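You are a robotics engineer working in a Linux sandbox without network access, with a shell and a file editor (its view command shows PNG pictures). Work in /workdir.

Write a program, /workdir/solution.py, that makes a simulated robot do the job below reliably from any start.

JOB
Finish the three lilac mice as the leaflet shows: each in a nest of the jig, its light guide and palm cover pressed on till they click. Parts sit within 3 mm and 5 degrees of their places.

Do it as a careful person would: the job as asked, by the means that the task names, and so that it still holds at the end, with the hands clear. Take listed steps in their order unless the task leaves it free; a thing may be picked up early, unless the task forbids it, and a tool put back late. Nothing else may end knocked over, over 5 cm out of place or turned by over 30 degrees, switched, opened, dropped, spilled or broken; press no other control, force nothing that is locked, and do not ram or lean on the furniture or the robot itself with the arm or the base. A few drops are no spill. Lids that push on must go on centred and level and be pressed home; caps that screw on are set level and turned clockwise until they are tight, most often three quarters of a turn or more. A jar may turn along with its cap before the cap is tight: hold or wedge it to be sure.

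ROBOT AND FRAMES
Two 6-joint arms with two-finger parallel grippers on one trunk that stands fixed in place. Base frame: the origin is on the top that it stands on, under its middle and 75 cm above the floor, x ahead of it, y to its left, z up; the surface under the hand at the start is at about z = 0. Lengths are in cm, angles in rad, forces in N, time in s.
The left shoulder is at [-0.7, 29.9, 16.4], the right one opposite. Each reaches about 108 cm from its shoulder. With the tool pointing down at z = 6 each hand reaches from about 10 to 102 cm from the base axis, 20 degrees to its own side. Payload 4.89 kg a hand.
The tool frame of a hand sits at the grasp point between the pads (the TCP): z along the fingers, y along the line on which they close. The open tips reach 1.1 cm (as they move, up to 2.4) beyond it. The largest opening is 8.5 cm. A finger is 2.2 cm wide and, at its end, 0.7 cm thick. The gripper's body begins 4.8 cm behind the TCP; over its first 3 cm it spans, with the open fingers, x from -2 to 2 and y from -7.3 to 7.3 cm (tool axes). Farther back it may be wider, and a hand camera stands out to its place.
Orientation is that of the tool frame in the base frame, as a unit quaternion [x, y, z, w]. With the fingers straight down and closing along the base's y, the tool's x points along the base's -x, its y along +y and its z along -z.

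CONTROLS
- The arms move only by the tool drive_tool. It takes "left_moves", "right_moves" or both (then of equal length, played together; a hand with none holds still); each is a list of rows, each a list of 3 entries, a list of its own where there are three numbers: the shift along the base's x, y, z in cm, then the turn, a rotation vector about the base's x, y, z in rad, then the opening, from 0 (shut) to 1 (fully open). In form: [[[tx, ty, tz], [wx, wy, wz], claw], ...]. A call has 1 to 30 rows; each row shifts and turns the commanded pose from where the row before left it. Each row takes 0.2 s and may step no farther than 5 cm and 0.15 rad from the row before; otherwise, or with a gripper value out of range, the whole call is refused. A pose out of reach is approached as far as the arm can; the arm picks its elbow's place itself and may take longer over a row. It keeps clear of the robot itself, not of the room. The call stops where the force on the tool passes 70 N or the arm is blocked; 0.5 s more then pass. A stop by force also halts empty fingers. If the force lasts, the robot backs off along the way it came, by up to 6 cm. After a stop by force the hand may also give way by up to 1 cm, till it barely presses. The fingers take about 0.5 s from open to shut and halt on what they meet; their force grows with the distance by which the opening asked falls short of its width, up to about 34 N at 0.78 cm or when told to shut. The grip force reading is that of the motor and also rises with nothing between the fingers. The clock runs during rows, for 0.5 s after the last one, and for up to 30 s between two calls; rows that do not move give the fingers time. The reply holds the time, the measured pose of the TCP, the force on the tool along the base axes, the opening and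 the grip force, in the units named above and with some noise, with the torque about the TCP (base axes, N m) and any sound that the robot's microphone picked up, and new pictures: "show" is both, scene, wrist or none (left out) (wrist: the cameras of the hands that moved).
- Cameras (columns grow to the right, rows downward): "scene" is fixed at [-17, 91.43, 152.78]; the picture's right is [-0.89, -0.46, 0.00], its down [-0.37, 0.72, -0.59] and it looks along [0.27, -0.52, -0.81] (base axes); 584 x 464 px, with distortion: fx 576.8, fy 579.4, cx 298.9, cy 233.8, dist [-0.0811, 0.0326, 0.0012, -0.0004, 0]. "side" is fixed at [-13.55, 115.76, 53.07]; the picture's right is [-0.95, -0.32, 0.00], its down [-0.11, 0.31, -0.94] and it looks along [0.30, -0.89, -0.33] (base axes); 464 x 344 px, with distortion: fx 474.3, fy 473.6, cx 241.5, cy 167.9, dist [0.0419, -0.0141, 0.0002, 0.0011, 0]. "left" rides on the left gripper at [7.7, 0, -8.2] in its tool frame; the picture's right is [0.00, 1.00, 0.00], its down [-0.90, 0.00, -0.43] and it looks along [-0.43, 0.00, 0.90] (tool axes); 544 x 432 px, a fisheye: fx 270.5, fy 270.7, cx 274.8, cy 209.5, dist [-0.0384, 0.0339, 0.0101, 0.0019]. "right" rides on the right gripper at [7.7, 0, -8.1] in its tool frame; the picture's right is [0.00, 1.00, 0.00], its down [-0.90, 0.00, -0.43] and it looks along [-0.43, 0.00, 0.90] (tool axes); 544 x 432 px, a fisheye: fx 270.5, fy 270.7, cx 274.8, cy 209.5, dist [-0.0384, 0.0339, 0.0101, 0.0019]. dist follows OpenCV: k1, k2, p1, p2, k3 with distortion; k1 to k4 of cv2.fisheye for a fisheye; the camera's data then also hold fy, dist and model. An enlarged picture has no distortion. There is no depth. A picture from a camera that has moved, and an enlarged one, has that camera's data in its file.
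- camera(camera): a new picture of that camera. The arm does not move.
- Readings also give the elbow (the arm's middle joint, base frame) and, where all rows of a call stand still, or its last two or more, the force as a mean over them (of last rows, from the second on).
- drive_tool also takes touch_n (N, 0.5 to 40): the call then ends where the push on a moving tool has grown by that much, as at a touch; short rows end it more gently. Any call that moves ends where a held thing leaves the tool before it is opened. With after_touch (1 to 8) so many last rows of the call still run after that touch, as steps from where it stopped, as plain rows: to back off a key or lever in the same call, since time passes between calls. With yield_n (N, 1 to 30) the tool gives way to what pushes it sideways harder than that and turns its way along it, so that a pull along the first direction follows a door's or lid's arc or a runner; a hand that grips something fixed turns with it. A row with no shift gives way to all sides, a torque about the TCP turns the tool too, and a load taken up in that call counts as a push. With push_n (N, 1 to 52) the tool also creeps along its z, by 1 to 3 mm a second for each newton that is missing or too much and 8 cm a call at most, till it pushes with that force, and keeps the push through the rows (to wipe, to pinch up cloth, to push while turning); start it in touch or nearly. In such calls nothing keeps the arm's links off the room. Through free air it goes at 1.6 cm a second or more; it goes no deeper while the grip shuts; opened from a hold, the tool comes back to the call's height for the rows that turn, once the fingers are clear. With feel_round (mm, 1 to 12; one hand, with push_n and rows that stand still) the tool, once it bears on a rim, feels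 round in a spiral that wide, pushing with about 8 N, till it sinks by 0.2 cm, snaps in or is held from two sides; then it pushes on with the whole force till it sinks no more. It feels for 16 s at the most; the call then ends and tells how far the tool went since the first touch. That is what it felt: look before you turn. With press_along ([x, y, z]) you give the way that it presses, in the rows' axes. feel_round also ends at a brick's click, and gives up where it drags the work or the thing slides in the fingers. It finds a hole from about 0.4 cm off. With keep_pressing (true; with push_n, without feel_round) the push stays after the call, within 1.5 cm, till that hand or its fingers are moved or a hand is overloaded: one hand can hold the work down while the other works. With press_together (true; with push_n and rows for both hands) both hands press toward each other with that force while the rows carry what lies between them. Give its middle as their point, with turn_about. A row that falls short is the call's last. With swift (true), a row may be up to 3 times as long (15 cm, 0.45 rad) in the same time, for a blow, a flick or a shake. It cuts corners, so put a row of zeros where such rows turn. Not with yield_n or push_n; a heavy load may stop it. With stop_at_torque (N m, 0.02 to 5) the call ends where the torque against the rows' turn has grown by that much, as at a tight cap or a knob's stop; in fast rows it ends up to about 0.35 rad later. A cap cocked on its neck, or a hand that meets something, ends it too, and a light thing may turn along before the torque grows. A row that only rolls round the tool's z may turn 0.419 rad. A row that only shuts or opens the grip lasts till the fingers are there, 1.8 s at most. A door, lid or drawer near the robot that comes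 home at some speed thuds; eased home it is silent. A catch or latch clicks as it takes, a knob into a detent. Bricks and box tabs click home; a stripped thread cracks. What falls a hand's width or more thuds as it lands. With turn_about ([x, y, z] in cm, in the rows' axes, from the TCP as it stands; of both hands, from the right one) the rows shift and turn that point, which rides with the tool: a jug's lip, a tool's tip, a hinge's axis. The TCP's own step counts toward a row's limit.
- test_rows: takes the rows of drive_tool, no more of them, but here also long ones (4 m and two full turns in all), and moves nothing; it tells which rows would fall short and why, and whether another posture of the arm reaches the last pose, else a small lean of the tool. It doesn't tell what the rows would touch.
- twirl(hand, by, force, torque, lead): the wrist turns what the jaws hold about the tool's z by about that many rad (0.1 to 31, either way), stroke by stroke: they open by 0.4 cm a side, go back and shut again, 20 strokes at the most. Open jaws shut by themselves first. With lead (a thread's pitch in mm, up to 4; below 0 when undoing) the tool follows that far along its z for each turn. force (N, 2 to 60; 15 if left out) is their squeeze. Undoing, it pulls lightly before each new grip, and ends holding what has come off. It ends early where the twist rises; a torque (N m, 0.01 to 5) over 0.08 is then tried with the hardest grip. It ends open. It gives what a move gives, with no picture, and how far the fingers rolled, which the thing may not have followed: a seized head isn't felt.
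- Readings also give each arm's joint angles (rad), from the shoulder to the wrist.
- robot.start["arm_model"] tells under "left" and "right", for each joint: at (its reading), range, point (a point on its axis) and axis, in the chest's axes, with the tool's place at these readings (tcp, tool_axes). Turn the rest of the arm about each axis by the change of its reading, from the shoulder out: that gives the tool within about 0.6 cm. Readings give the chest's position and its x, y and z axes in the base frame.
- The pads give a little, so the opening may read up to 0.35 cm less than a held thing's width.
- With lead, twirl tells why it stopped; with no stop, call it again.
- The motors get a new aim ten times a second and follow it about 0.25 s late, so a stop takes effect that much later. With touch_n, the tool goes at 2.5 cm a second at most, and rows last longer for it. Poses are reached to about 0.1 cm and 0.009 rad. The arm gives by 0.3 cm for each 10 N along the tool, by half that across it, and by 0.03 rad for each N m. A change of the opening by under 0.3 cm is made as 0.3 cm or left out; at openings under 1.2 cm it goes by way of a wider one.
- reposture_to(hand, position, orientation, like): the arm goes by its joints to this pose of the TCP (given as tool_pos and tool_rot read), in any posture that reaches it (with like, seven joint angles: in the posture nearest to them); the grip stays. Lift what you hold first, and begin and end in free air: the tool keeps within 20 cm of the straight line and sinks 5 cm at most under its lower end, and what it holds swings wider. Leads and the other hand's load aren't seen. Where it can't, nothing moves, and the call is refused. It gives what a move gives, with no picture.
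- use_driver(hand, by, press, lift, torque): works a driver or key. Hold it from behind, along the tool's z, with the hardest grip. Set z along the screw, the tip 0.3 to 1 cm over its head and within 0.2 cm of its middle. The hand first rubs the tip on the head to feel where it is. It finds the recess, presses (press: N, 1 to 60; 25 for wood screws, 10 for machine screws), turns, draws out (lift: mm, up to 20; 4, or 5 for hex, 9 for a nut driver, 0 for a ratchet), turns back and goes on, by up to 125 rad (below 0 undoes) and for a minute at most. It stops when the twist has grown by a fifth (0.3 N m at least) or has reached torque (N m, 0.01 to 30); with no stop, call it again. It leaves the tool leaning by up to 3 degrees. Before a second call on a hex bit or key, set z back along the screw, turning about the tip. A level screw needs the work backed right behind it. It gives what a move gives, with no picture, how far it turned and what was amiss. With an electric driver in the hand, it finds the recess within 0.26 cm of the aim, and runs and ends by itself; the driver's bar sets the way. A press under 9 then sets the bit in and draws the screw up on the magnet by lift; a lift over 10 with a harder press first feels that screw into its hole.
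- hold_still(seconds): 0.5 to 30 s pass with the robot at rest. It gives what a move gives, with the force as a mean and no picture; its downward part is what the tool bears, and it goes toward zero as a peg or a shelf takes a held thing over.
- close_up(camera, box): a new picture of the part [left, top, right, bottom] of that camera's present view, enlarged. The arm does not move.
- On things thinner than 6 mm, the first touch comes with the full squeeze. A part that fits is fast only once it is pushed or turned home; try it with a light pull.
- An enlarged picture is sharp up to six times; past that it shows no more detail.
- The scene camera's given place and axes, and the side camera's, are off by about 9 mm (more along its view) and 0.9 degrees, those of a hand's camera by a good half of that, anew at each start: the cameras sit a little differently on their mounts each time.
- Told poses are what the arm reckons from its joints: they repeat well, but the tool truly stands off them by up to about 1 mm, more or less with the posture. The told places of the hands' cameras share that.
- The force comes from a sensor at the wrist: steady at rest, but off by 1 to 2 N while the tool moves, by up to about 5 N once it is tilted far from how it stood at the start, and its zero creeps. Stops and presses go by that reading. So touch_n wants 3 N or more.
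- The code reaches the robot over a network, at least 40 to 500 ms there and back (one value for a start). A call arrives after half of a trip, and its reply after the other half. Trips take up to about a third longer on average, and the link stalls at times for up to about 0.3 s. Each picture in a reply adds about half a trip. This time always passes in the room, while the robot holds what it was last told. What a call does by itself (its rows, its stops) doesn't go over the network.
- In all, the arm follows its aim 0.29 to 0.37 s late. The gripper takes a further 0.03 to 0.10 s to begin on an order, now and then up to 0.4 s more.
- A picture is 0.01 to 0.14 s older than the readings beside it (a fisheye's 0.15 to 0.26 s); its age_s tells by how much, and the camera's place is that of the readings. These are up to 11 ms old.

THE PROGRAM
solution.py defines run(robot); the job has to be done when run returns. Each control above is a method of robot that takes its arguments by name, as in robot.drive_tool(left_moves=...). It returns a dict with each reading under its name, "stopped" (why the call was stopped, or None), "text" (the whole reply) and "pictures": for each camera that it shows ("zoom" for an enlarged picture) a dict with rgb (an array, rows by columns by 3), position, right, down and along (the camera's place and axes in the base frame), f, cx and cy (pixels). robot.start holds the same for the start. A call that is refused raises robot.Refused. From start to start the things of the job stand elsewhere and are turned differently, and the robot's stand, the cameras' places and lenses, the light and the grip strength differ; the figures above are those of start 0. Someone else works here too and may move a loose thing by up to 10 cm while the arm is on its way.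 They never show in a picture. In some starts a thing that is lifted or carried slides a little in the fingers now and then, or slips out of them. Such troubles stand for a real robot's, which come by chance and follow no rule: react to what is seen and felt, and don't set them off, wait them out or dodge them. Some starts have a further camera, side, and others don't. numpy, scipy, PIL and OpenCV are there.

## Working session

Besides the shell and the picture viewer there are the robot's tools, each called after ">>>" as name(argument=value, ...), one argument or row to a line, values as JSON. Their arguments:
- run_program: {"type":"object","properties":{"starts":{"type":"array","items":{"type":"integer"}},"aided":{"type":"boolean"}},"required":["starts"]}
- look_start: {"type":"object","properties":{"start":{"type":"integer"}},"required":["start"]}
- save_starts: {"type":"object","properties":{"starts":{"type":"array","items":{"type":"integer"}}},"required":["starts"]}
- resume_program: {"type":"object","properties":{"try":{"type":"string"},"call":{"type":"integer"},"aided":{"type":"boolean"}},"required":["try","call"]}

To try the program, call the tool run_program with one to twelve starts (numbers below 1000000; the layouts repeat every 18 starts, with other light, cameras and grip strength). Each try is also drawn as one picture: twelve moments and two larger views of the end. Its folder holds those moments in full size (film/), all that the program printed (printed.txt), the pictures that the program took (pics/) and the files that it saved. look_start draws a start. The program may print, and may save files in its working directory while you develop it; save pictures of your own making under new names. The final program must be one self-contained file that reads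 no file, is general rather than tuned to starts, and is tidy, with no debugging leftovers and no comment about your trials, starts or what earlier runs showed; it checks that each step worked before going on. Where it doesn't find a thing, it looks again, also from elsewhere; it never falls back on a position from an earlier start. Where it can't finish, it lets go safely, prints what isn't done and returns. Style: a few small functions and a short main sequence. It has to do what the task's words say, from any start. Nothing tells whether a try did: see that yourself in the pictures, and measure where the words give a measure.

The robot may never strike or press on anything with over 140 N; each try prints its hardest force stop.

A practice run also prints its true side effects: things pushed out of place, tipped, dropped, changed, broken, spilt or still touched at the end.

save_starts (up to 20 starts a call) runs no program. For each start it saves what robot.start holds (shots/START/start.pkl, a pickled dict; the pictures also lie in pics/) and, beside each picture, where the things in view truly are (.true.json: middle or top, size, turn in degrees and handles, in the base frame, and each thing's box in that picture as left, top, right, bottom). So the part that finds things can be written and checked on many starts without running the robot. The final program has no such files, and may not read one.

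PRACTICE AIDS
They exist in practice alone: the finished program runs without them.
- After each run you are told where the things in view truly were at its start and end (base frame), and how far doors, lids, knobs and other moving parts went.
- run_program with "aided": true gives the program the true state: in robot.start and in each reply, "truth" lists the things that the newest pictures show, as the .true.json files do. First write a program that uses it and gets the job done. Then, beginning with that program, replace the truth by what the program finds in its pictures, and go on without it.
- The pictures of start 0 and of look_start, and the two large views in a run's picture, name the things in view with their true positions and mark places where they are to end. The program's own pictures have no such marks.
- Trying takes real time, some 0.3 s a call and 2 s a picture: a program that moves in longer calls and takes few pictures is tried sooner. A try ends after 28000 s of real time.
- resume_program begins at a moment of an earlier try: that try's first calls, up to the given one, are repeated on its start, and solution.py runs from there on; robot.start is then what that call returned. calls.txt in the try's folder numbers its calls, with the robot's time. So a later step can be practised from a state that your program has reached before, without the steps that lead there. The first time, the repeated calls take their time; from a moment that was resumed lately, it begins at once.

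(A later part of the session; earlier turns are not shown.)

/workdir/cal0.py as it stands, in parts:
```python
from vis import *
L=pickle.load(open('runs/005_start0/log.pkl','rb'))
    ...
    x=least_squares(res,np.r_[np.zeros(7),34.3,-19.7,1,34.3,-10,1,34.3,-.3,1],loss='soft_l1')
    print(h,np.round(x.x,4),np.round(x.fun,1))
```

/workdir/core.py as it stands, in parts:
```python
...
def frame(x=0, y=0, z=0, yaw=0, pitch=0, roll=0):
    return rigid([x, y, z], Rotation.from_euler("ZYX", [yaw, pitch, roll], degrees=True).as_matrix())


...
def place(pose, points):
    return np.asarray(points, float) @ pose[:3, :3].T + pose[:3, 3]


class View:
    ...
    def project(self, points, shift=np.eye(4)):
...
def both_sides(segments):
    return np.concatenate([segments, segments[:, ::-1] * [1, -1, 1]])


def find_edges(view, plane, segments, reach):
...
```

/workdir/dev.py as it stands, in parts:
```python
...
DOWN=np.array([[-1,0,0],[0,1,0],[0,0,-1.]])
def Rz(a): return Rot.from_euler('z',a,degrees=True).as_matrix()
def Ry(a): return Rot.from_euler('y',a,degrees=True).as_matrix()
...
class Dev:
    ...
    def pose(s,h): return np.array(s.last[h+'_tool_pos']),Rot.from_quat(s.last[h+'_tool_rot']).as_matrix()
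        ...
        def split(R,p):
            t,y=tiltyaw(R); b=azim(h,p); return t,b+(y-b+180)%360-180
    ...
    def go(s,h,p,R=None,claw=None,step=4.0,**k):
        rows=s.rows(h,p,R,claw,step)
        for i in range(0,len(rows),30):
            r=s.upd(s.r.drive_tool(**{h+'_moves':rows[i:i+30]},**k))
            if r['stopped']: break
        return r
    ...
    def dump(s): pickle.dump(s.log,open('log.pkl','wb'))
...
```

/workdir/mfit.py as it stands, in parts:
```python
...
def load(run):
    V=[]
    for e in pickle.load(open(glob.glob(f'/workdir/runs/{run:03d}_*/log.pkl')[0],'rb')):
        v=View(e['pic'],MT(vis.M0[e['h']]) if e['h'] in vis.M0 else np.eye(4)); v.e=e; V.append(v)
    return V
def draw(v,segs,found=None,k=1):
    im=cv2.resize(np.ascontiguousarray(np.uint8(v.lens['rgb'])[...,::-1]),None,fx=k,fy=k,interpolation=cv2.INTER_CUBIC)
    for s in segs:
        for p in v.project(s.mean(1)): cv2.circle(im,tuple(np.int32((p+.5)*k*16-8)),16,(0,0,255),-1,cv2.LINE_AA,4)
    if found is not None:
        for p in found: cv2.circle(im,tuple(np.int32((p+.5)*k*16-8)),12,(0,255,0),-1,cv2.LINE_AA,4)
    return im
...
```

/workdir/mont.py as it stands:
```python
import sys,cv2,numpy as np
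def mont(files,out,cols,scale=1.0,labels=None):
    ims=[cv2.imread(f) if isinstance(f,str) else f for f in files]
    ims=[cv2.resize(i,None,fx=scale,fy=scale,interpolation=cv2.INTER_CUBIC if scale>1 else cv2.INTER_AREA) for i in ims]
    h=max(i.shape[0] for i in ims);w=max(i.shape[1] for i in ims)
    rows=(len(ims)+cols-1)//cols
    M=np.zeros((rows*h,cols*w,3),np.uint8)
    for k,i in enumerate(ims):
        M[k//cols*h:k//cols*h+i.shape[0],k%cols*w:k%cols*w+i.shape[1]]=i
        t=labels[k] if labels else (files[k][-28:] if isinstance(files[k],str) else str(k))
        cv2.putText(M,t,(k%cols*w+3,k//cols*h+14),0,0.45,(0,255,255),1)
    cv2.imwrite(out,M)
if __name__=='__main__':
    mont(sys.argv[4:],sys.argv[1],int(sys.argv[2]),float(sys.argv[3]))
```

View /workdir/v/a.png

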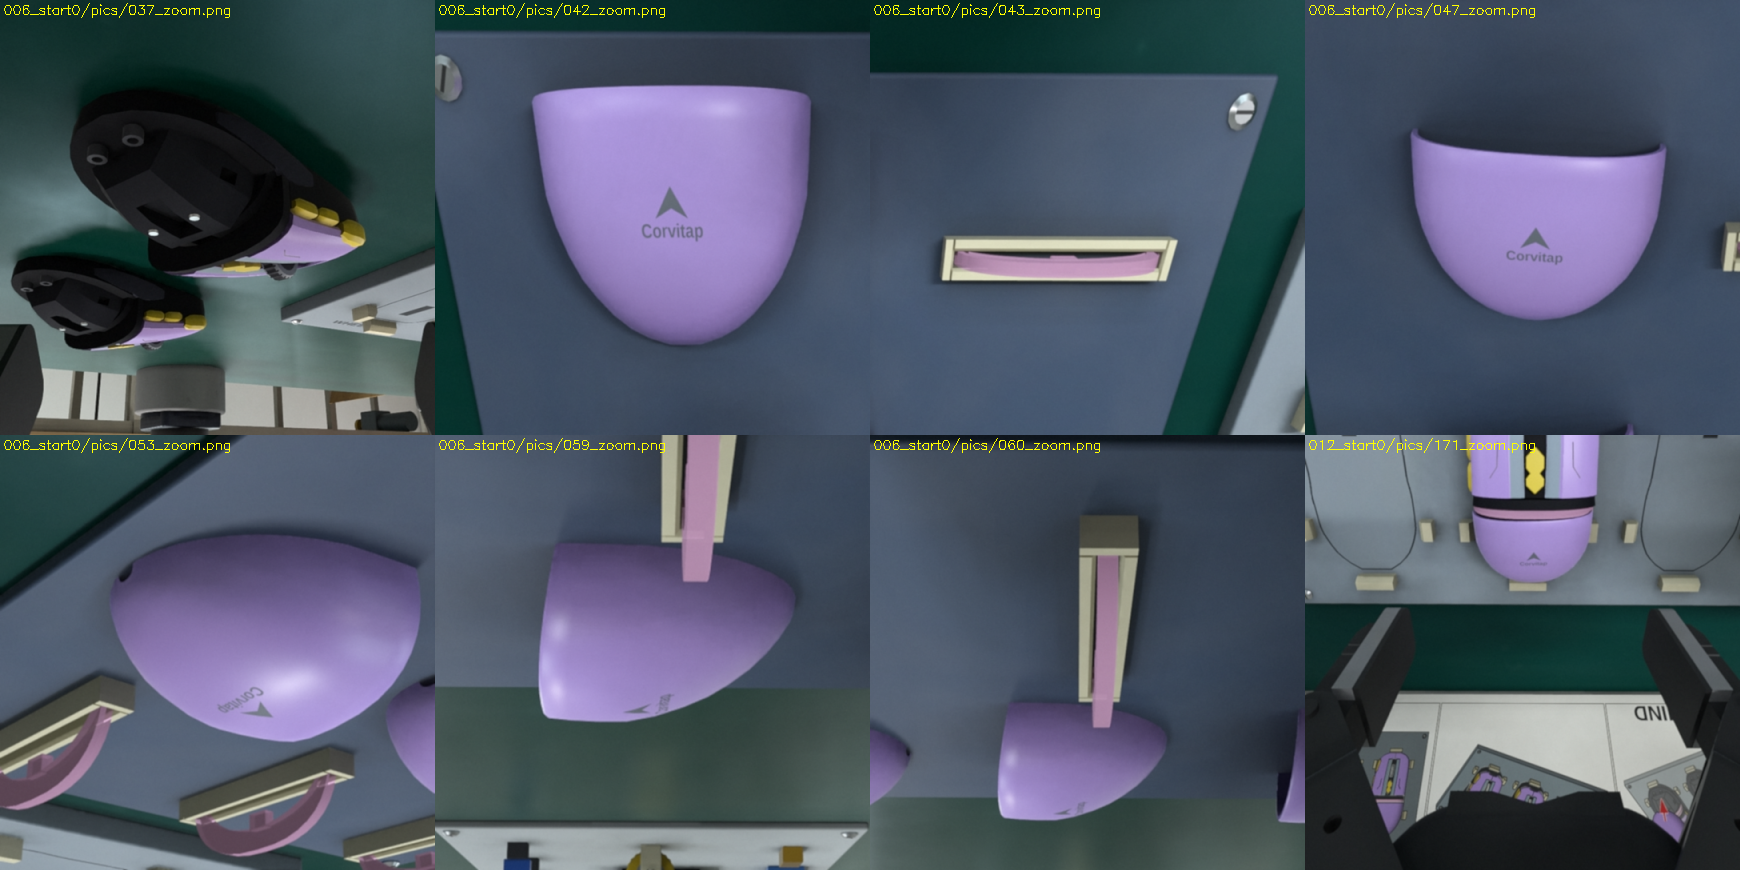

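```bash
cd /workdir; cat > cfit.py <<'E'
from mfit import *
from mont import mont
V3=load(3); V6=load(6)
V=V3[8::2]+[V6[9],V6[11],V6[7],V6[10]]
P0=[frame(36.7,-42.6,1.6,-2,-9)]*8+[frame(28,-43.6,1.6,1,-9),frame(45.7,-42.6,1.6,0,-9)]
for t in V6[10].e['truth']:
    if 'cover' in t['name']: print(t['centre'],t['yaw'])
KX=np.array([-2.45,-1.5,-.5,.4,1.2,1.8,2.2,2.45])
W=[3.28,3.25,3.1,2.8,2.35,1.8,1.25,.5]; TOP=[1.55,1.5,1.3,1.0,.55,.05,-.5,-1.1]; BOT=[-.9,-1.,-1.15,-1.25,-1.35,-1.45,-1.5,-1.5]
x0=np.r_[W,TOP,BOT,np.full(8,.65),-2.45,2.45, .13, -.95,1.4,-.35,1.25,.39]
def dome(x):
    X=KX.copy(); X[0]=x[32]; X[-1]=x[33]
    a=np.linspace(0,np.pi,25); c,s=np.cos(a),np.abs(np.sin(a))
    w,t,b,e=[x[8*k:8*k+8,None] for k in range(4)]
    return np.stack([X[:,None]+0*a,w*np.sign(c)*abs(c)**e,b+(t-b)*s**e],-1)
def rim(x):
    r=dome(x)[0,5:-5]; n=np.gradient(dome(x)[0],axis=0)[5:-5]; n/=norm(n,axis=1)[:,None]
    r=r+x[34]*np.c_[0*n[:,0],-n[:,2],n[:,1]]
    return np.stack([r[:-1],r[1:]],1)
def logo(x):
    P=np.array([[x[37],-x[39],x[38]],[x[35],0,x[36]]]); t=np.linspace(.15,.85,3)[:,None]; Q=P[0]*(1-t)+P[1]*t
    return both_sides(np.stack([Q[:-1],Q[1:]],1))
x=np.r_[x0,0,0,0,0,np.zeros(3*len(V))]
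N=len(x0)
def T(x,i): 
    d=x[N+4+3*i:N+7+3*i]
    return frame(*d)@P0[i]@frame(x[N],x[N+1],x[N+2],x[N+3]) if i<8 else P0[i]@frame(x[N],x[N+1],x[N+2],x[N+3])@frame(d[0]*3,d[1]*3,0,d[2]*200)
def hull(v,P):
    h=cv2.convexHull(np.float32(v.project(P)),clockwise=True,returnPoints=False)[:,0]; out=[]
    for a,b in zip(h,np.roll(h,-1)):
        L=norm(P[a]-P[b])
        if L>1.6: continue
        n=max(1,int(round(L/.25)))
        out+=[(a,b,k/n,(k+1)/n) for k in range(n)]
    o=np.array(out); return o[:,0].astype(int),o[:,1].astype(int),o[:,2:]
def hs(P,H): return P[H[0]][:,None]*(1-H[2][...,None])+P[H[1]][:,None]*H[2][...,None]
for reach in(.5,.3,.2,.15,.1,.1,.08,.08):
    H=[hull(v,place(T(x,i),dome(x).reshape(-1,3))) for i,v in enumerate(V)]
    front=[place(inv(T(x,i)),v.pose[:3,3])[0]<-5 for i,v in enumerate(V)]
    def model(x,i,D,R,L): return [('tint',hs(D,H[i])),('light',L)]+([('tint',R)] if front[i] else [])
    A=(dome(x).reshape(-1,3),rim(x),logo(x))
    obs=[[find_edges(v,p,place(T(x,i),s),reach) for p,s in model(x,i,*A)] for i,v in enumerate(V)]
    def res(x,raw=False):
        A=(dome(x).reshape(-1,3),rim(x),logo(x)); r=[]
        for i,(v,O) in enumerate(zip(V,obs)):
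            t=T(x,i); r.append([((v.project(place(t,s.mean(1)))-o[0])*o[1]).sum(1) for (p,s),o in zip(model(x,i,*A),O)])
        if raw: return r
        return np.r_[np.concatenate([np.concatenate(q) for q in r])/.02,(x[:N]-x0)/.3,np.diff(x[24:32])/.03,np.diff(x[16:24],2)/.05,(x[32]+x[33])/.01,(x[8]+x[23])/.05,x[N:N+3]/.2,x[N+4:]/.03]
    x=least_squares(res,x,loss='cauchy',max_nfev=8).x
print(x[:32].reshape(4,8),x[32:N],x[N:N+4]); print(x[N+4:].reshape(-1,3))
for q in res(x,True): print([round(float(np.median(abs(r))),3) for r in q])
A=(dome(x).reshape(-1,3),rim(x),logo(x))
mont([draw(v,[place(T(x,i),s) for p,s in model(x,i,*A)],np.concatenate([o[0][norm(o[1],axis=1)>0] for o in obs[i]])) for i,v in enumerate(V)],'v/a.png',5,.72)
E
time python3 cfit.py
```

```text
[28.0, -43.6, 1.6] -89.0
[36.7, -42.6, 1.6] -92.0
[45.7, -42.6, 1.6] -82.0
[[ 3.283  3.297  3.236  2.943  2.477  1.882  1.282  0.504]
 [ 1.554  1.531  1.329  0.928  0.415 -0.15  -0.68  -1.207]
 [-0.833 -0.972 -1.126 -1.271 -1.386 -1.475 -1.535 -1.549]
 [ 0.799  0.803  0.798  0.794  0.803  0.808  0.815  0.815]] [-2.459  2.462  0.155 -0.767  1.412 -0.294  1.268  0.31 ] [ 0.057 -0.149 -0.06  -0.114]
[[-0.025  0.005 -0.014]
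 [-0.024  0.004  0.   ]
 [ 0.     0.02  -0.018]
 [ 0.01  -0.027  0.007]
 [ 0.03  -0.004  0.034]
 [-0.075  0.004 -0.044]
 [-0.007 -0.014 -0.002]
 [ 0.029 -0.     0.034]
 [ 0.023  0.002 -0.002]
 [ 0.023  0.003  0.04 ]]
[0.004, 0.002]
[0.006, 0.003, 0.003]
[0.005, 0.003, 0.003]
[0.003, 0.003]
[0.005, 0.001]
[0.004, 0.008]
[0.005, 0.004, 0.003]
[0.005, 0.005]
[0.005, 0.011]
[0.012, 0.015]
real	0m22.904s
user	0m24.141s
sys	0m0.501s
```

View /workdir/v/a.png

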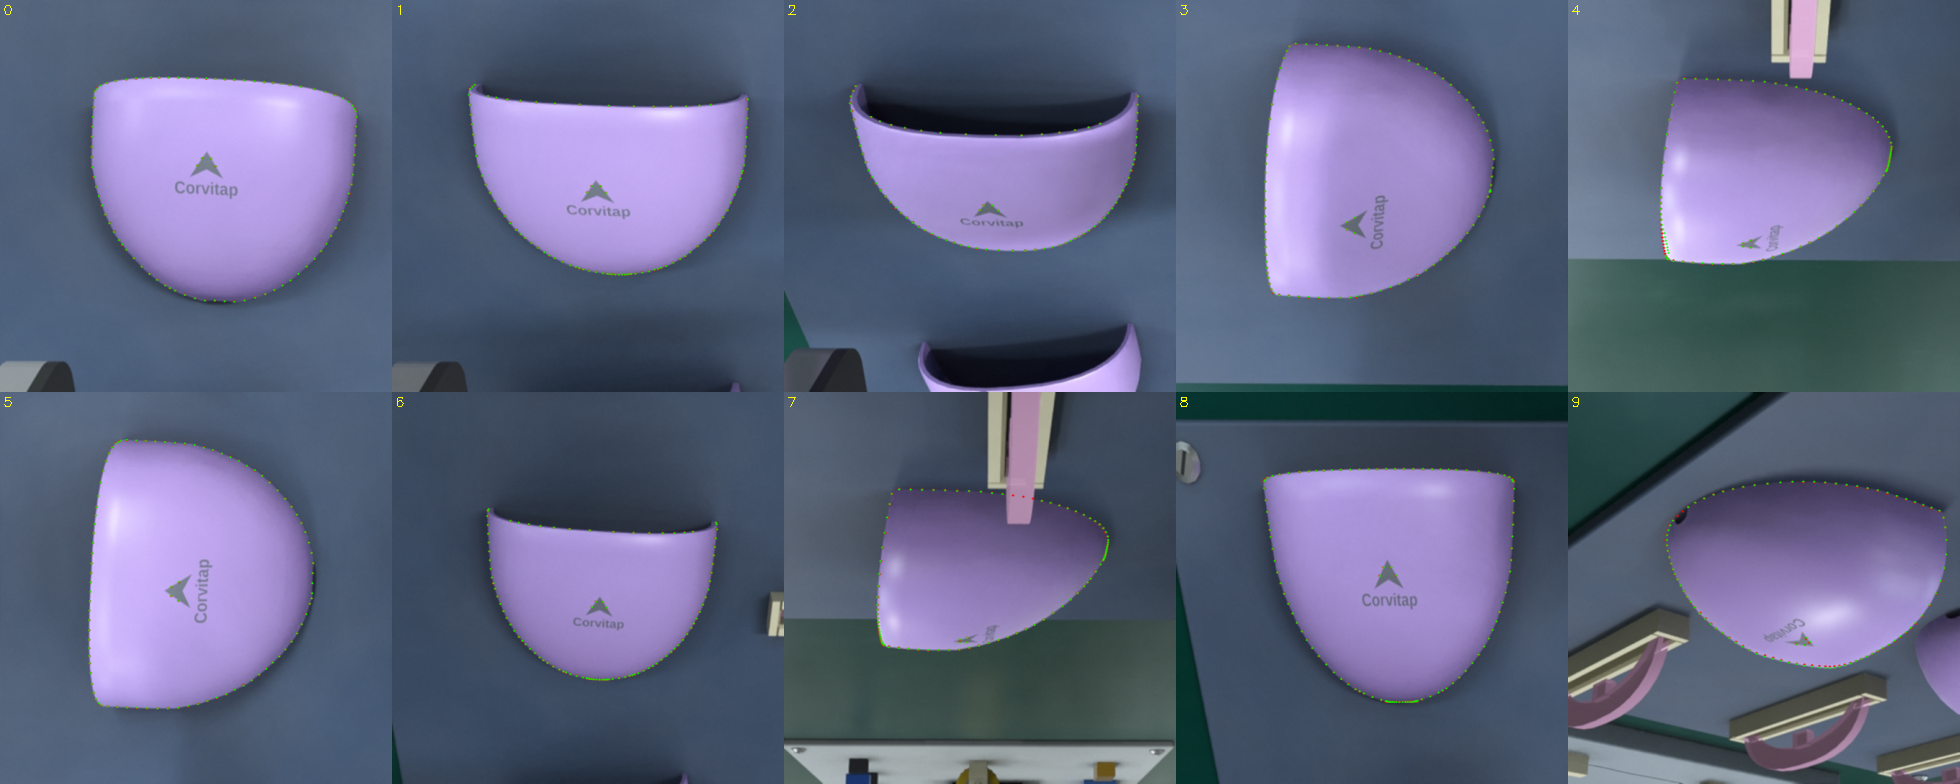

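```bash
cd /workdir; python3 - <<'E'
import json,glob,numpy as np,pickle
out={}
for s in range(18):
    T={}
    for d in glob.glob('shots/*'):
        if int(d.split('/')[1])%18!=s: continue
        for f in glob.glob(d+'/pics/*.true.json'):
            J=json.load(open(f)); J=J if isinstance(J,list) else J.get('things',J)
            for t in J:
                if 'size' in t: T[(t['name'],tuple(t['centre']))]=t
    cov=sorted((t['centre'][0],t['centre'][1],t['yaw']+90) for (n,c),t in T.items() if 'cover' in n)
    g=sorted((t['centre'][0],t['centre'][1],t['yaw']+90) for (n,c),t in T.items() if 'guide' in n)
    out[s]=(cov,g); print(s,cov,g[:1])
pickle.dump(out,open('tray.pkl','wb'))
E
cat > solution.py <<'E'
import sys,time; sys.path.insert(0,'/workdir')
from dev import *
def run(robot):
    d=Dev(robot)
    for h in('left','right'):
        p=d.pose(h)[0]; d.go(h,[p[0],p[1],38])
    def park(h):
        sg=1 if h=='left' else -1
        for p in([42,42,38],[35,68,38],[15,82,38],[-15,76,38]): d.go(h,np.array(p)*[1,sg,1],DOWN)
    def unpark(h,y):
        sg=1 if h=='left' else -1
        for p in([15,82,38],[35,68,38],[42,42,38],[35,y,20]): d.go(h,np.array(p)*[1,sg,1],DOWN)
    def test(h,p,R):
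        rows=d.rows(h,p-R[:,2]*9,R,step=40,ast=.8)+[[(R[:,2]*9).tolist(),[0,0,0],1]]
        return 'Y' if 'every' in robot.test_rows(**{h+'_moves':rows})['text'] else '-'
    def tray(h):
        for s,(C,G) in pickle.load(open('/workdir/tray.pkl','rb')).items():
            x,y,a=C[0]
            if np.hypot(x-6,y+42)>22.5: continue
            o=''
            for t in(0,10,20,30,-15):
                T=Rz(a)@Ry(t)@DOWN; o+=test(h,np.array([x-1.2,y,.7])-T[:,2]*1.75,T)
            x,y,a=G[0]; o+=' '
            for f in(90,-90):
                T=Rz(f)@DOWN; o+=test(h,np.array([x,y,4.7]),T)
            print(h,s,C[0],o)
    def mice(h):
        for s,L in pickle.load(open('/workdir/mice.pkl','rb')).items():
            for x,y,a in L:
                if np.hypot(x-6,y-42)>22 and np.hypot(x,y)>20: continue
                out=''
                for flip in(0,180):
                    for tilt in(0,20,35,-20,-35):
                        T=Rz(a)@Ry(tilt)@Rz(flip)@DOWN; out+=test(h,np.array([x,y,0])+Rz(a)@[1.8,0,1]-T[:,2]*1.75,T)
                    out+=' '
                print(h,s,x,y,a,round(np.hypot(x-6,y-42)),out)
    park('left'); d.go('right',[35,-25,20],DOWN); tray('right'); d.go('right',[35,10,20],DOWN); mice('right')
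    d.go('right',[35,-25,38],DOWN); park('right'); unpark('left',20); mice('left'); d.go('left',[35,-25,20],DOWN); tray('left')
E
```

```text
0 [(28.0, -43.6, 1.0), (36.7, -42.6, -2.0), (45.7, -42.6, 8.0)] [(28.8, -33.8, 0.0)]
1 [(24.5, -37.3, 3.0), (31.9, -37.4, -3.0), (39.4, -38.0, 7.0)] [(23.8, -28.8, 0.0)]
2 [(29.3, -33.8, -5.0), (36.9, -34.3, 3.0), (45.9, -33.3, -2.0)] [(28.8, -23.8, 0.0)]
3 [(23.7, -39.3, -5.0), (32.2, -39.0, -2.0), (40.5, -38.0, 14.0)] [(23.8, -28.8, 0.0)]
4 [(28.7, -34.3, -5.0), (36.8, -34.5, 1.0), (44.5, -33.2, 3.0)] [(28.8, -23.8, 0.0)]
5 [(22.5, -34.0, -5.0), (32.5, -33.3, 3.0), (40.7, -34.1, 7.0), (40.8, -34.1, 7.0)] [(23.8, -23.8, 0.0)]
6 [(27.8, -44.0, -5.0), (37.1, -43.4, 11.0), (45.2, -43.1, 0.0)] [(28.8, -33.8, 0.0)]
7 [(23.5, -37.1, 4.0), (32.9, -37.2, 1.0), (40.6, -38.5, 8.0)] [(23.8, -28.8, 0.0)]
8 [(24.1, -8.0, -3.0), (31.3, -7.7, 0.0), (41.2, -7.2, 2.0)] [(23.8, 1.2, 0.0)]
9 [(29.0, -43.0, 1.0), (36.8, -42.8, -9.0), (44.5, -44.2, 3.0)] [(28.8, -33.8, 0.0)]
10 [(27.5, -42.8, -4.0), (37.8, -43.5, 1.0), (45.7, -42.6, 4.0)] [(28.8, -33.8, 0.0)]
11 [(29.2, -43.6, -4.0), (37.4, -43.7, 7.0), (45.5, -43.4, 4.0)] [(28.8, -33.8, 0.0)]
12 [(28.2, -42.4, -2.0), (35.5, -44.1, 6.0), (44.3, -43.0, 30.0)] [(28.8, -33.8, 0.0)]
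13 [(18.7, -29.3, -5.0), (26.1, -29.3, 3.0), (35.7, -29.2, 5.0)] [(18.8, -18.8, 0.0)]
14 [(22.7, -38.6, -3.0), (31.9, -39.3, 3.0), (40.3, -38.9, 2.0)] [(23.8, -28.8, 0.0)]
15 [(19.2, -39.2, -4.0), (27.4, -38.8, -6.0), (35.1, -39.3, 6.0)] [(27.0, -28.8, 0.0)]
16 [(27.6, -34.0, -6.0), (35.9, -32.4, -2.0), (44.2, -33.5, -15.0)] [(28.8, -23.8, 0.0)]
17 [(23.5, -39.0, -2.0), (31.2, -37.1, -4.0), (38.9, -39.1, 2.0)] [(23.8, -28.8, 0.0)]
```

>>> run_program(
  starts=[14],
)

```text
start 14: the program ran to its end; ended at 109 s after 526 calls; force stops 0; side effects: none; picture: runs/016_start14/film.png
truly, at the start (base frame, cm): bare lilac mouse middle [41.3, 20.6, 1.9], turned 35.0 degrees; bare lilac mouse middle [10.9, 0.2, 1.9], turned -166.0 degrees; bare lilac mouse middle [22.6, 37.0, 1.9], turned -35.0 degrees; pink light guide middle [23.8, -28.8, 1.6], turned -90.0 degrees; lilac palm cover middle [22.7, -38.6, 1.6], turned -93.0 degrees; pink light guide middle [32.0, -28.8, 1.6], turned -90.0 degrees; lilac palm cover middle [31.9, -39.3, 1.6], turned -87.0 degrees; pink light guide middle [40.2, -28.8, 1.6], turned -90.0 degrees; lilac palm cover middle [40.3, -38.9, 1.6], turned -88.0 degrees; leaflet middle [60.9, 0.9, 13.3], turned -95.0 degrees; scroll wheel middle [43.2, 17.7, 2.4], turned to -0.0 degrees (shut 0.0, open 360.0); left mouse button middle [44.3, 19.4, 2.7], turned to -0.0 degrees (shut 0.0, open 1.0); right mouse button middle [41.3, 17.3, 2.7], turned to -0.0 degrees (shut 0.0, open 1.0); yellow speed button middle [41.8, 19.8, 3.4], slid to -0.0 (shut 0.0, open 0.1)
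truly, at the end (base frame, cm): bare lilac mouse middle [41.3, 20.6, 1.9], turned 35.0 degrees; bare lilac mouse middle [10.9, 0.2, 1.9], turned -166.0 degrees; bare lilac mouse middle [22.6, 37.0, 1.9], turned -35.0 degrees; pink light guide middle [23.8, -28.8, 1.6], turned -90.0 degrees; lilac palm cover middle [22.7, -38.6, 1.6], turned -93.0 degrees; pink light guide middle [32.0, -28.8, 1.6], turned -90.0 degrees; lilac palm cover middle [31.9, -39.3, 1.6], turned -87.0 degrees; pink light guide middle [40.2, -28.8, 1.6], turned -90.0 degrees; lilac palm cover middle [40.3, -38.9, 1.6], turned -88.0 degrees; leaflet middle [60.9, 0.9, 13.3], turned -95.0 degrees; yellow speed button middle [10.7, 1.1, 3.4], slid to -0.0 (shut 0.0, open 0.1); right mouse button middle [12.1, 3.2, 2.7], turned to -0.0 degrees (shut 0.0, open 1.0); scroll wheel middle [10.1, 3.5, 2.4], turned to -0.0 degrees (shut 0.0, open 360.0); left mouse button middle [8.5, 2.3, 2.7], turned to -0.0 degrees (shut 0.0, open 1.0)
truly, parts that move: scroll wheel turns from 0 (shut) to 360 (open) degrees: -0 at the start, -0 to -0 on the way, -0 at the end; left mouse button turns from 0 (shut) to 1 (open) degrees: -0 at the start, -0 to -0 on the way, -0 at the end; right mouse button turns from 0 (shut) to 1 (open) degrees: -0 at the start, -0 to -0 on the way, -0 at the end; yellow speed button slides from 0 (shut) to 1 (open) mm: -0 at the start, -0 to -0 on the way, -0 at the end; yellow thumb button slides from 0 (shut) to 1 (open) mm: -0 at the start, -0 to -0 on the way, -0 at the end; left mouse button turns from 0 (shut) to 1 (open) degrees: -0 at the start, -0 to -0 on the way, -0 at the end; left mouse button turns from 0 (shut) to 1 (open) degrees: -0 at the start, -0 to -0 on the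 way, -0 at the end; right mouse button turns from 0 (shut) to 1 (open) degrees: -0 at the start, -0 to -0 on the way, -0 at the end
right 0 (28.0, -43.6, 1.0) -YYY- YY
right 1 (24.5, -37.3, 3.0) --YY- --
right 3 (23.7, -39.3, -5.0) --YY- --
right 5 (22.5, -34.0, -5.0) ---Y- YY
right 6 (27.8, -44.0, -5.0) -YYY- YY
right 7 (23.5, -37.1, 4.0) --YY- --
right 10 (27.5, -42.8, -4.0) -YYY- YY
right 12 (28.2, -42.4, -2.0) -YYY- YY
right 13 (18.7, -29.3, -5.0) ----- YY
right 14 (22.7, -38.6, -3.0) --YY- --
right 15 (19.2, -39.2, -4.0) ---Y- YY
right 17 (23.5, -39.0, -2.0) --YY- --
right 0 23.6 35.3 -94.0 19 YYY-- YYY-- 
right 1 18.2 31.6 156.0 16 Y--YY ---YY 
right 2 13.8 1.0 62.0 42 YYYYY ----- 
right 4 13.9 3.5 119.0 39 YYYYY YYYYY 
right 6 21.5 36.8 -57.0 16 YYY-- YYY-- 
right 7 23.0 40.0 -174.0 17 ---Y- ---Y- 
right 8 9.9 24.9 43.0 18 Y--Y- Y--Y- 
right 10 14.1 10.5 -9.0 33 YYYY- YYYY- 
right 10 21.8 36.2 -133.0 17 ---Y- ---Y- 
right 13 5.2 18.4 178.0 24 YY-YY YY-YY 
right 13 21.7 42.6 -10.0 16 -YY-- -YY-- 
right 14 10.9 0.2 -76.0 42 YY--- YY--- 
right 14 22.6 37.0 55.0 17 Y--YY Y--YY 
right 15 13.7 26.8 -176.0 17 ----Y ----Y 
right 16 13.8 0.6 -121.0 42 ----- YY-YY 
right 17 13.2 -8.8 83.0 51 YYYY- YYYY- 
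right 17 13.8 26.4 164.0 17 ---YY Y--YY 
left 0 23.6 35.3 -94.0 19 --Y-- --Y-- 
left 1 18.2 31.6 156.0 16 ---YY ----Y 
left 2 13.8 1.0 62.0 42 YYYYY YYYYY 
left 4 13.9 3.5 119.0 39 -Y--- YY-YY 
left 6 21.5 36.8 -57.0 16 -YY-- -YY-- 
left 7 23.0 40.0 -174.0 17 ---YY ---YY 
left 8 9.9 24.9 43.0 18 ----Y ----Y 
left 10 14.1 10.5 -9.0 33 YYYYY YYYYY 
left 10 21.8 36.2 -133.0 17 ----- ----- 
left 13 5.2 18.4 178.0 24 --YYY --YYY 
left 13 21.7 42.6 -10.0 16 -YY-- -YY-- 
left 14 10.9 0.2 -76.0 42 YYY-- YYY-- 
left 14 22.6 37.0 55.0 17 ----- -YY-- 
left 15 13.7 26.8 -176.0 17 ----- ----- 
left 16 13.8 0.6 -121.0 42 YY-YY YY-YY 
left 17 13.2 -8.8 83.0 51 YYYYY YYYYY 
left 17 13.8 26.4 164.0 17 ----- ----Y 
left 0 (28.0, -43.6, 1.0) -Y--- YY
left 1 (24.5, -37.3, 3.0) -YYY- YY
left 3 (23.7, -39.3, -5.0) -YYY- YY
left 5 (22.5, -34.0, -5.0) YYYY- YY
left 6 (27.8, -44.0, -5.0) -Y--- YY
left 7 (23.5, -37.1, 4.0) -YYY- YY
left 10 (27.5, -42.8, -4.0) YY--- YY
left 12 (28.2, -42.4, -2.0) YY--- YY
left 13 (18.7, -29.3, -5.0) YYYY- YY
left 14 (22.7, -38.6, -3.0) -YYY- YY
left 15 (19.2, -39.2, -4.0) ---Y- YY
left 17 (23.5, -39.0, -2.0) -YYY- YY
```

```bash
cd /workdir; python3 - <<'E'
import pickle
s=pickle.load(open('shots/0/start.pkl','rb'))
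print(s.keys()); m=s['arm_model']; print(m['left'] if len(str(m['left']))<2000 else str(m['left'])[:2000])
for k in range(18):
    s=pickle.load(open(f'shots/{k}/start.pkl','rb')); m=s['arm_model']
    print(k,s['chest position'] if 'chest position' in s else None,s['left_tool_pos'],s['right_tool_pos'],s['left_tool_rot'])
print({k:v for k,v in s['pictures']['left'].items() if k!='rgb'})
E
python3 - <<'E'
import sys; sys.argv=['x','100']
exec(open('/workdir/cal0.py').read().replace("runs/","/workdir/runs/").replace("from vis","import sys; sys.path.insert(0,'/workdir')\nfrom vis").replace(",np.round(x.fun,1)",""))
E
```

```text
dict_keys(['stopped', 'text', 'time', 'left_tool_pos', 'left_tool_rot', 'left_ft_force', 'left_torque', 'left_width', 'left_grasp_force', 'left_joint angles', 'left_elbow', 'right_tool_pos', 'right_tool_rot', 'right_ft_force', 'right_torque', 'right_width', 'right_grasp_force', 'right_joint angles', 'right_elbow', 'chest position', 'chest axes', 'pictures', 'arm_model'])
{'at': [0.50807, 0.1384, 0.0, 1.55631, 1.69576, 1.57062, 0.50859], 'range': [[-2.96706, 2.96706], [-1.65806, 1.95477], [0.0, 0.0], [0.03491, 2.86234], [-1.15192, 4.76475], [-2.96706, 2.96706], [-3.05433, 3.05433]], 'point': [[6.0, 42.0, 0.0], [-0.71, 29.94, 0.0], [-0.71, 29.94, 0.0], [10.78, 38.54, 42.1], [44.77, 19.61, 37.25], [38.59, 8.52, 37.25], [47.34, 3.64, 27.26]], 'axis': [[0.0, 0.0, -1.0], [0.4865, 0.8737, 0.0], [0.0, 0.0, 0.0], [0.4865, 0.8737, 0.0], [-0.4865, -0.8737, 0.0], [0.8737, -0.4865, 0.001], [-0.0007, 0.0007, 1.0]], 'slides': [False, False, False, False, False, False, False], 'tcp': [47.35, 3.63, 13.06], 'tool_axes': [[-1.0, -0.0006, -0.0007], [-0.0006, 1.0, -0.0007], [0.0007, -0.0007, -1.0]]}
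0 [-0.0, 0.02, 16.41] [47.35, 3.65, 29.45] [43.41, -43.03, 25.25] [-0.001, 1.0, 0.0, 0.0]
1 [0.01, 0.01, 16.4] [55.19, 10.29, 24.24] [59.15, -41.92, 26.54] [-0.001, 1.0, 0.0, 0.001]
2 [0.01, -0.0, 16.4] [55.83, 5.62, 28.22] [45.17, -39.97, 28.53] [-0.001, 1.0, 0.0, 0.0]
3 [-0.0, -0.02, 16.41] [47.4, 2.83, 29.55] [46.97, -47.55, 32.6] [-0.001, 1.0, 0.0, 0.0]
4 [0.0, -0.0, 16.4] [52.7, 19.26, 32.93] [55.93, -28.93, 29.72] [0.0, 1.0, 0.0, 0.0]
5 [0.01, 0.0, 16.41] [55.12, 10.58, 26.33] [64.22, -38.98, 29.94] [0.0, 1.0, 0.0, 0.0]
6 [0.0, -0.0, 16.41] [56.07, -1.26, 33.71] [47.78, -49.58, 29.43] [0.0, 1.0, 0.0, 0.0]
7 [-0.01, -0.01, 16.4] [55.96, 4.8, 27.84] [46.39, -43.21, 24.73] [-0.001, 1.0, -0.001, 0.001]
8 [-0.0, 0.01, 16.4] [45.94, 65.61, 31.63] [46.86, 7.59, 25.41] [0.0, 1.0, 0.0, 0.0]
9 [-0.0, 0.01, 16.39] [55.69, 6.72, 28.8] [54.31, -46.38, 25.01] [0.0, 1.0, 0.0, 0.0]
10 [-0.01, 0.0, 16.39] [56.14, 1.84, 31.97] [54.06, -52.07, 25.88] [-0.003, 1.0, 0.0, 0.001]
11 [0.0, 0.01, 16.41] [47.44, -1.9, 29.85] [56.07, -47.92, 33.21] [0.0, 1.0, 0.0, 0.0]
12 [-0.0, 0.0, 16.41] [38.81, -1.04, 33.96] [43.18, -40.86, 31.89] [0.0, 1.0, 0.0, 0.0]
13 [0.01, -0.0, 16.4] [57.2, 23.7, 25.78] [56.21, -32.83, 24.49] [0.0, 1.0, -0.001, 0.0]
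14 [-0.01, 0.01, 16.41] [55.87, 4.87, 33.53] [60.46, -44.04, 29.48] [0.0, 1.0, 0.0, 0.0]
15 [-0.0, -0.01, 16.41] [64.26, 8.04, 26.85] [64.03, -48.34, 28.97] [0.0, 1.0, 0.0, 0.0]
16 [0.01, 0.01, 16.38] [55.98, 3.73, 26.85] [58.57, -37.08, 24.63] [0.0, 1.0, 0.0, 0.0]
17 [0.0, -0.01, 16.4] [38.92, -1.02, 33.73] [37.22, -47.75, 26.78] [0.001, 1.0, 0.0, 0.002]
{'position': array([31.1 , -0.98, 41.76]), 'right': array([0.0012, 1.    , 0.    ]), 'down': array([ 0.9016, -0.001 ,  0.4327]), 'along': array([ 4.327e-01, -5.000e-04, -9.016e-01]), 'f': 270.5, 'cx': 274.8, 'cy': 209.5, 'fy': 270.7, 'dist': array([-0.0384,  0.0339,  0.0101,  0.0019]), 'model': 'fisheye', 'age_s': 0.238}
[ 7.58 -0.07 -8.07] [[0.001, 1.0, -0.0001], [-0.9023, 0.0009, -0.4312], [-0.4312, 0.0005, 0.9023]]
[ 7.636 -0.04  -8.095] [[-0.0008, 1.0, 0.0005], [-0.9022, -0.0005, -0.4313], [-0.4313, -0.0008, 0.9022]]
[ 7.682 -0.039 -8.123] [[-0.0013, 1.0, 0.0001], [-0.9023, -0.0012, -0.4311], [-0.4311, -0.0007, 0.9023]]
[ 7.779 -0.026 -8.121] [[0.0011, 1.0, 0.0041], [-0.903, 0.0027, -0.4297], [-0.4297, -0.0032, 0.9029]]
[[0, 1, 2], [0, 1, 2], [0, 1, 2], [0, 1, 2], [0, 1, 2], [0, 1, 2], [0, 1, 2], [0, 1, 2], [0, 1, 2], [0], [1], [2], [1], [1, 2], [0, 1]]
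left [ -0.1994  -0.1294  -0.8756   0.0026  -0.0023  -0.0038   0.0001  34.2984 -20.089    0.8464  34.2923 -10.0692   0.8929  34.2702  -0.0588   0.8751]
[[0, 1, 2], [0, 1, 2], [0, 1, 2], [0, 1, 2], [0, 1, 2], [0, 1, 2], [0, 1, 2], [0, 1, 2], [0, 1, 2], [0], [1], [2], [1], [1, 2], [0, 1]]
right [ -0.2538   0.3027   0.1915  -0.0109   0.0005   0.0026  -0.0038  34.3529 -20.114    0.9424  34.3451 -10.0858   0.9459  34.341   -0.0668   0.9607]
```

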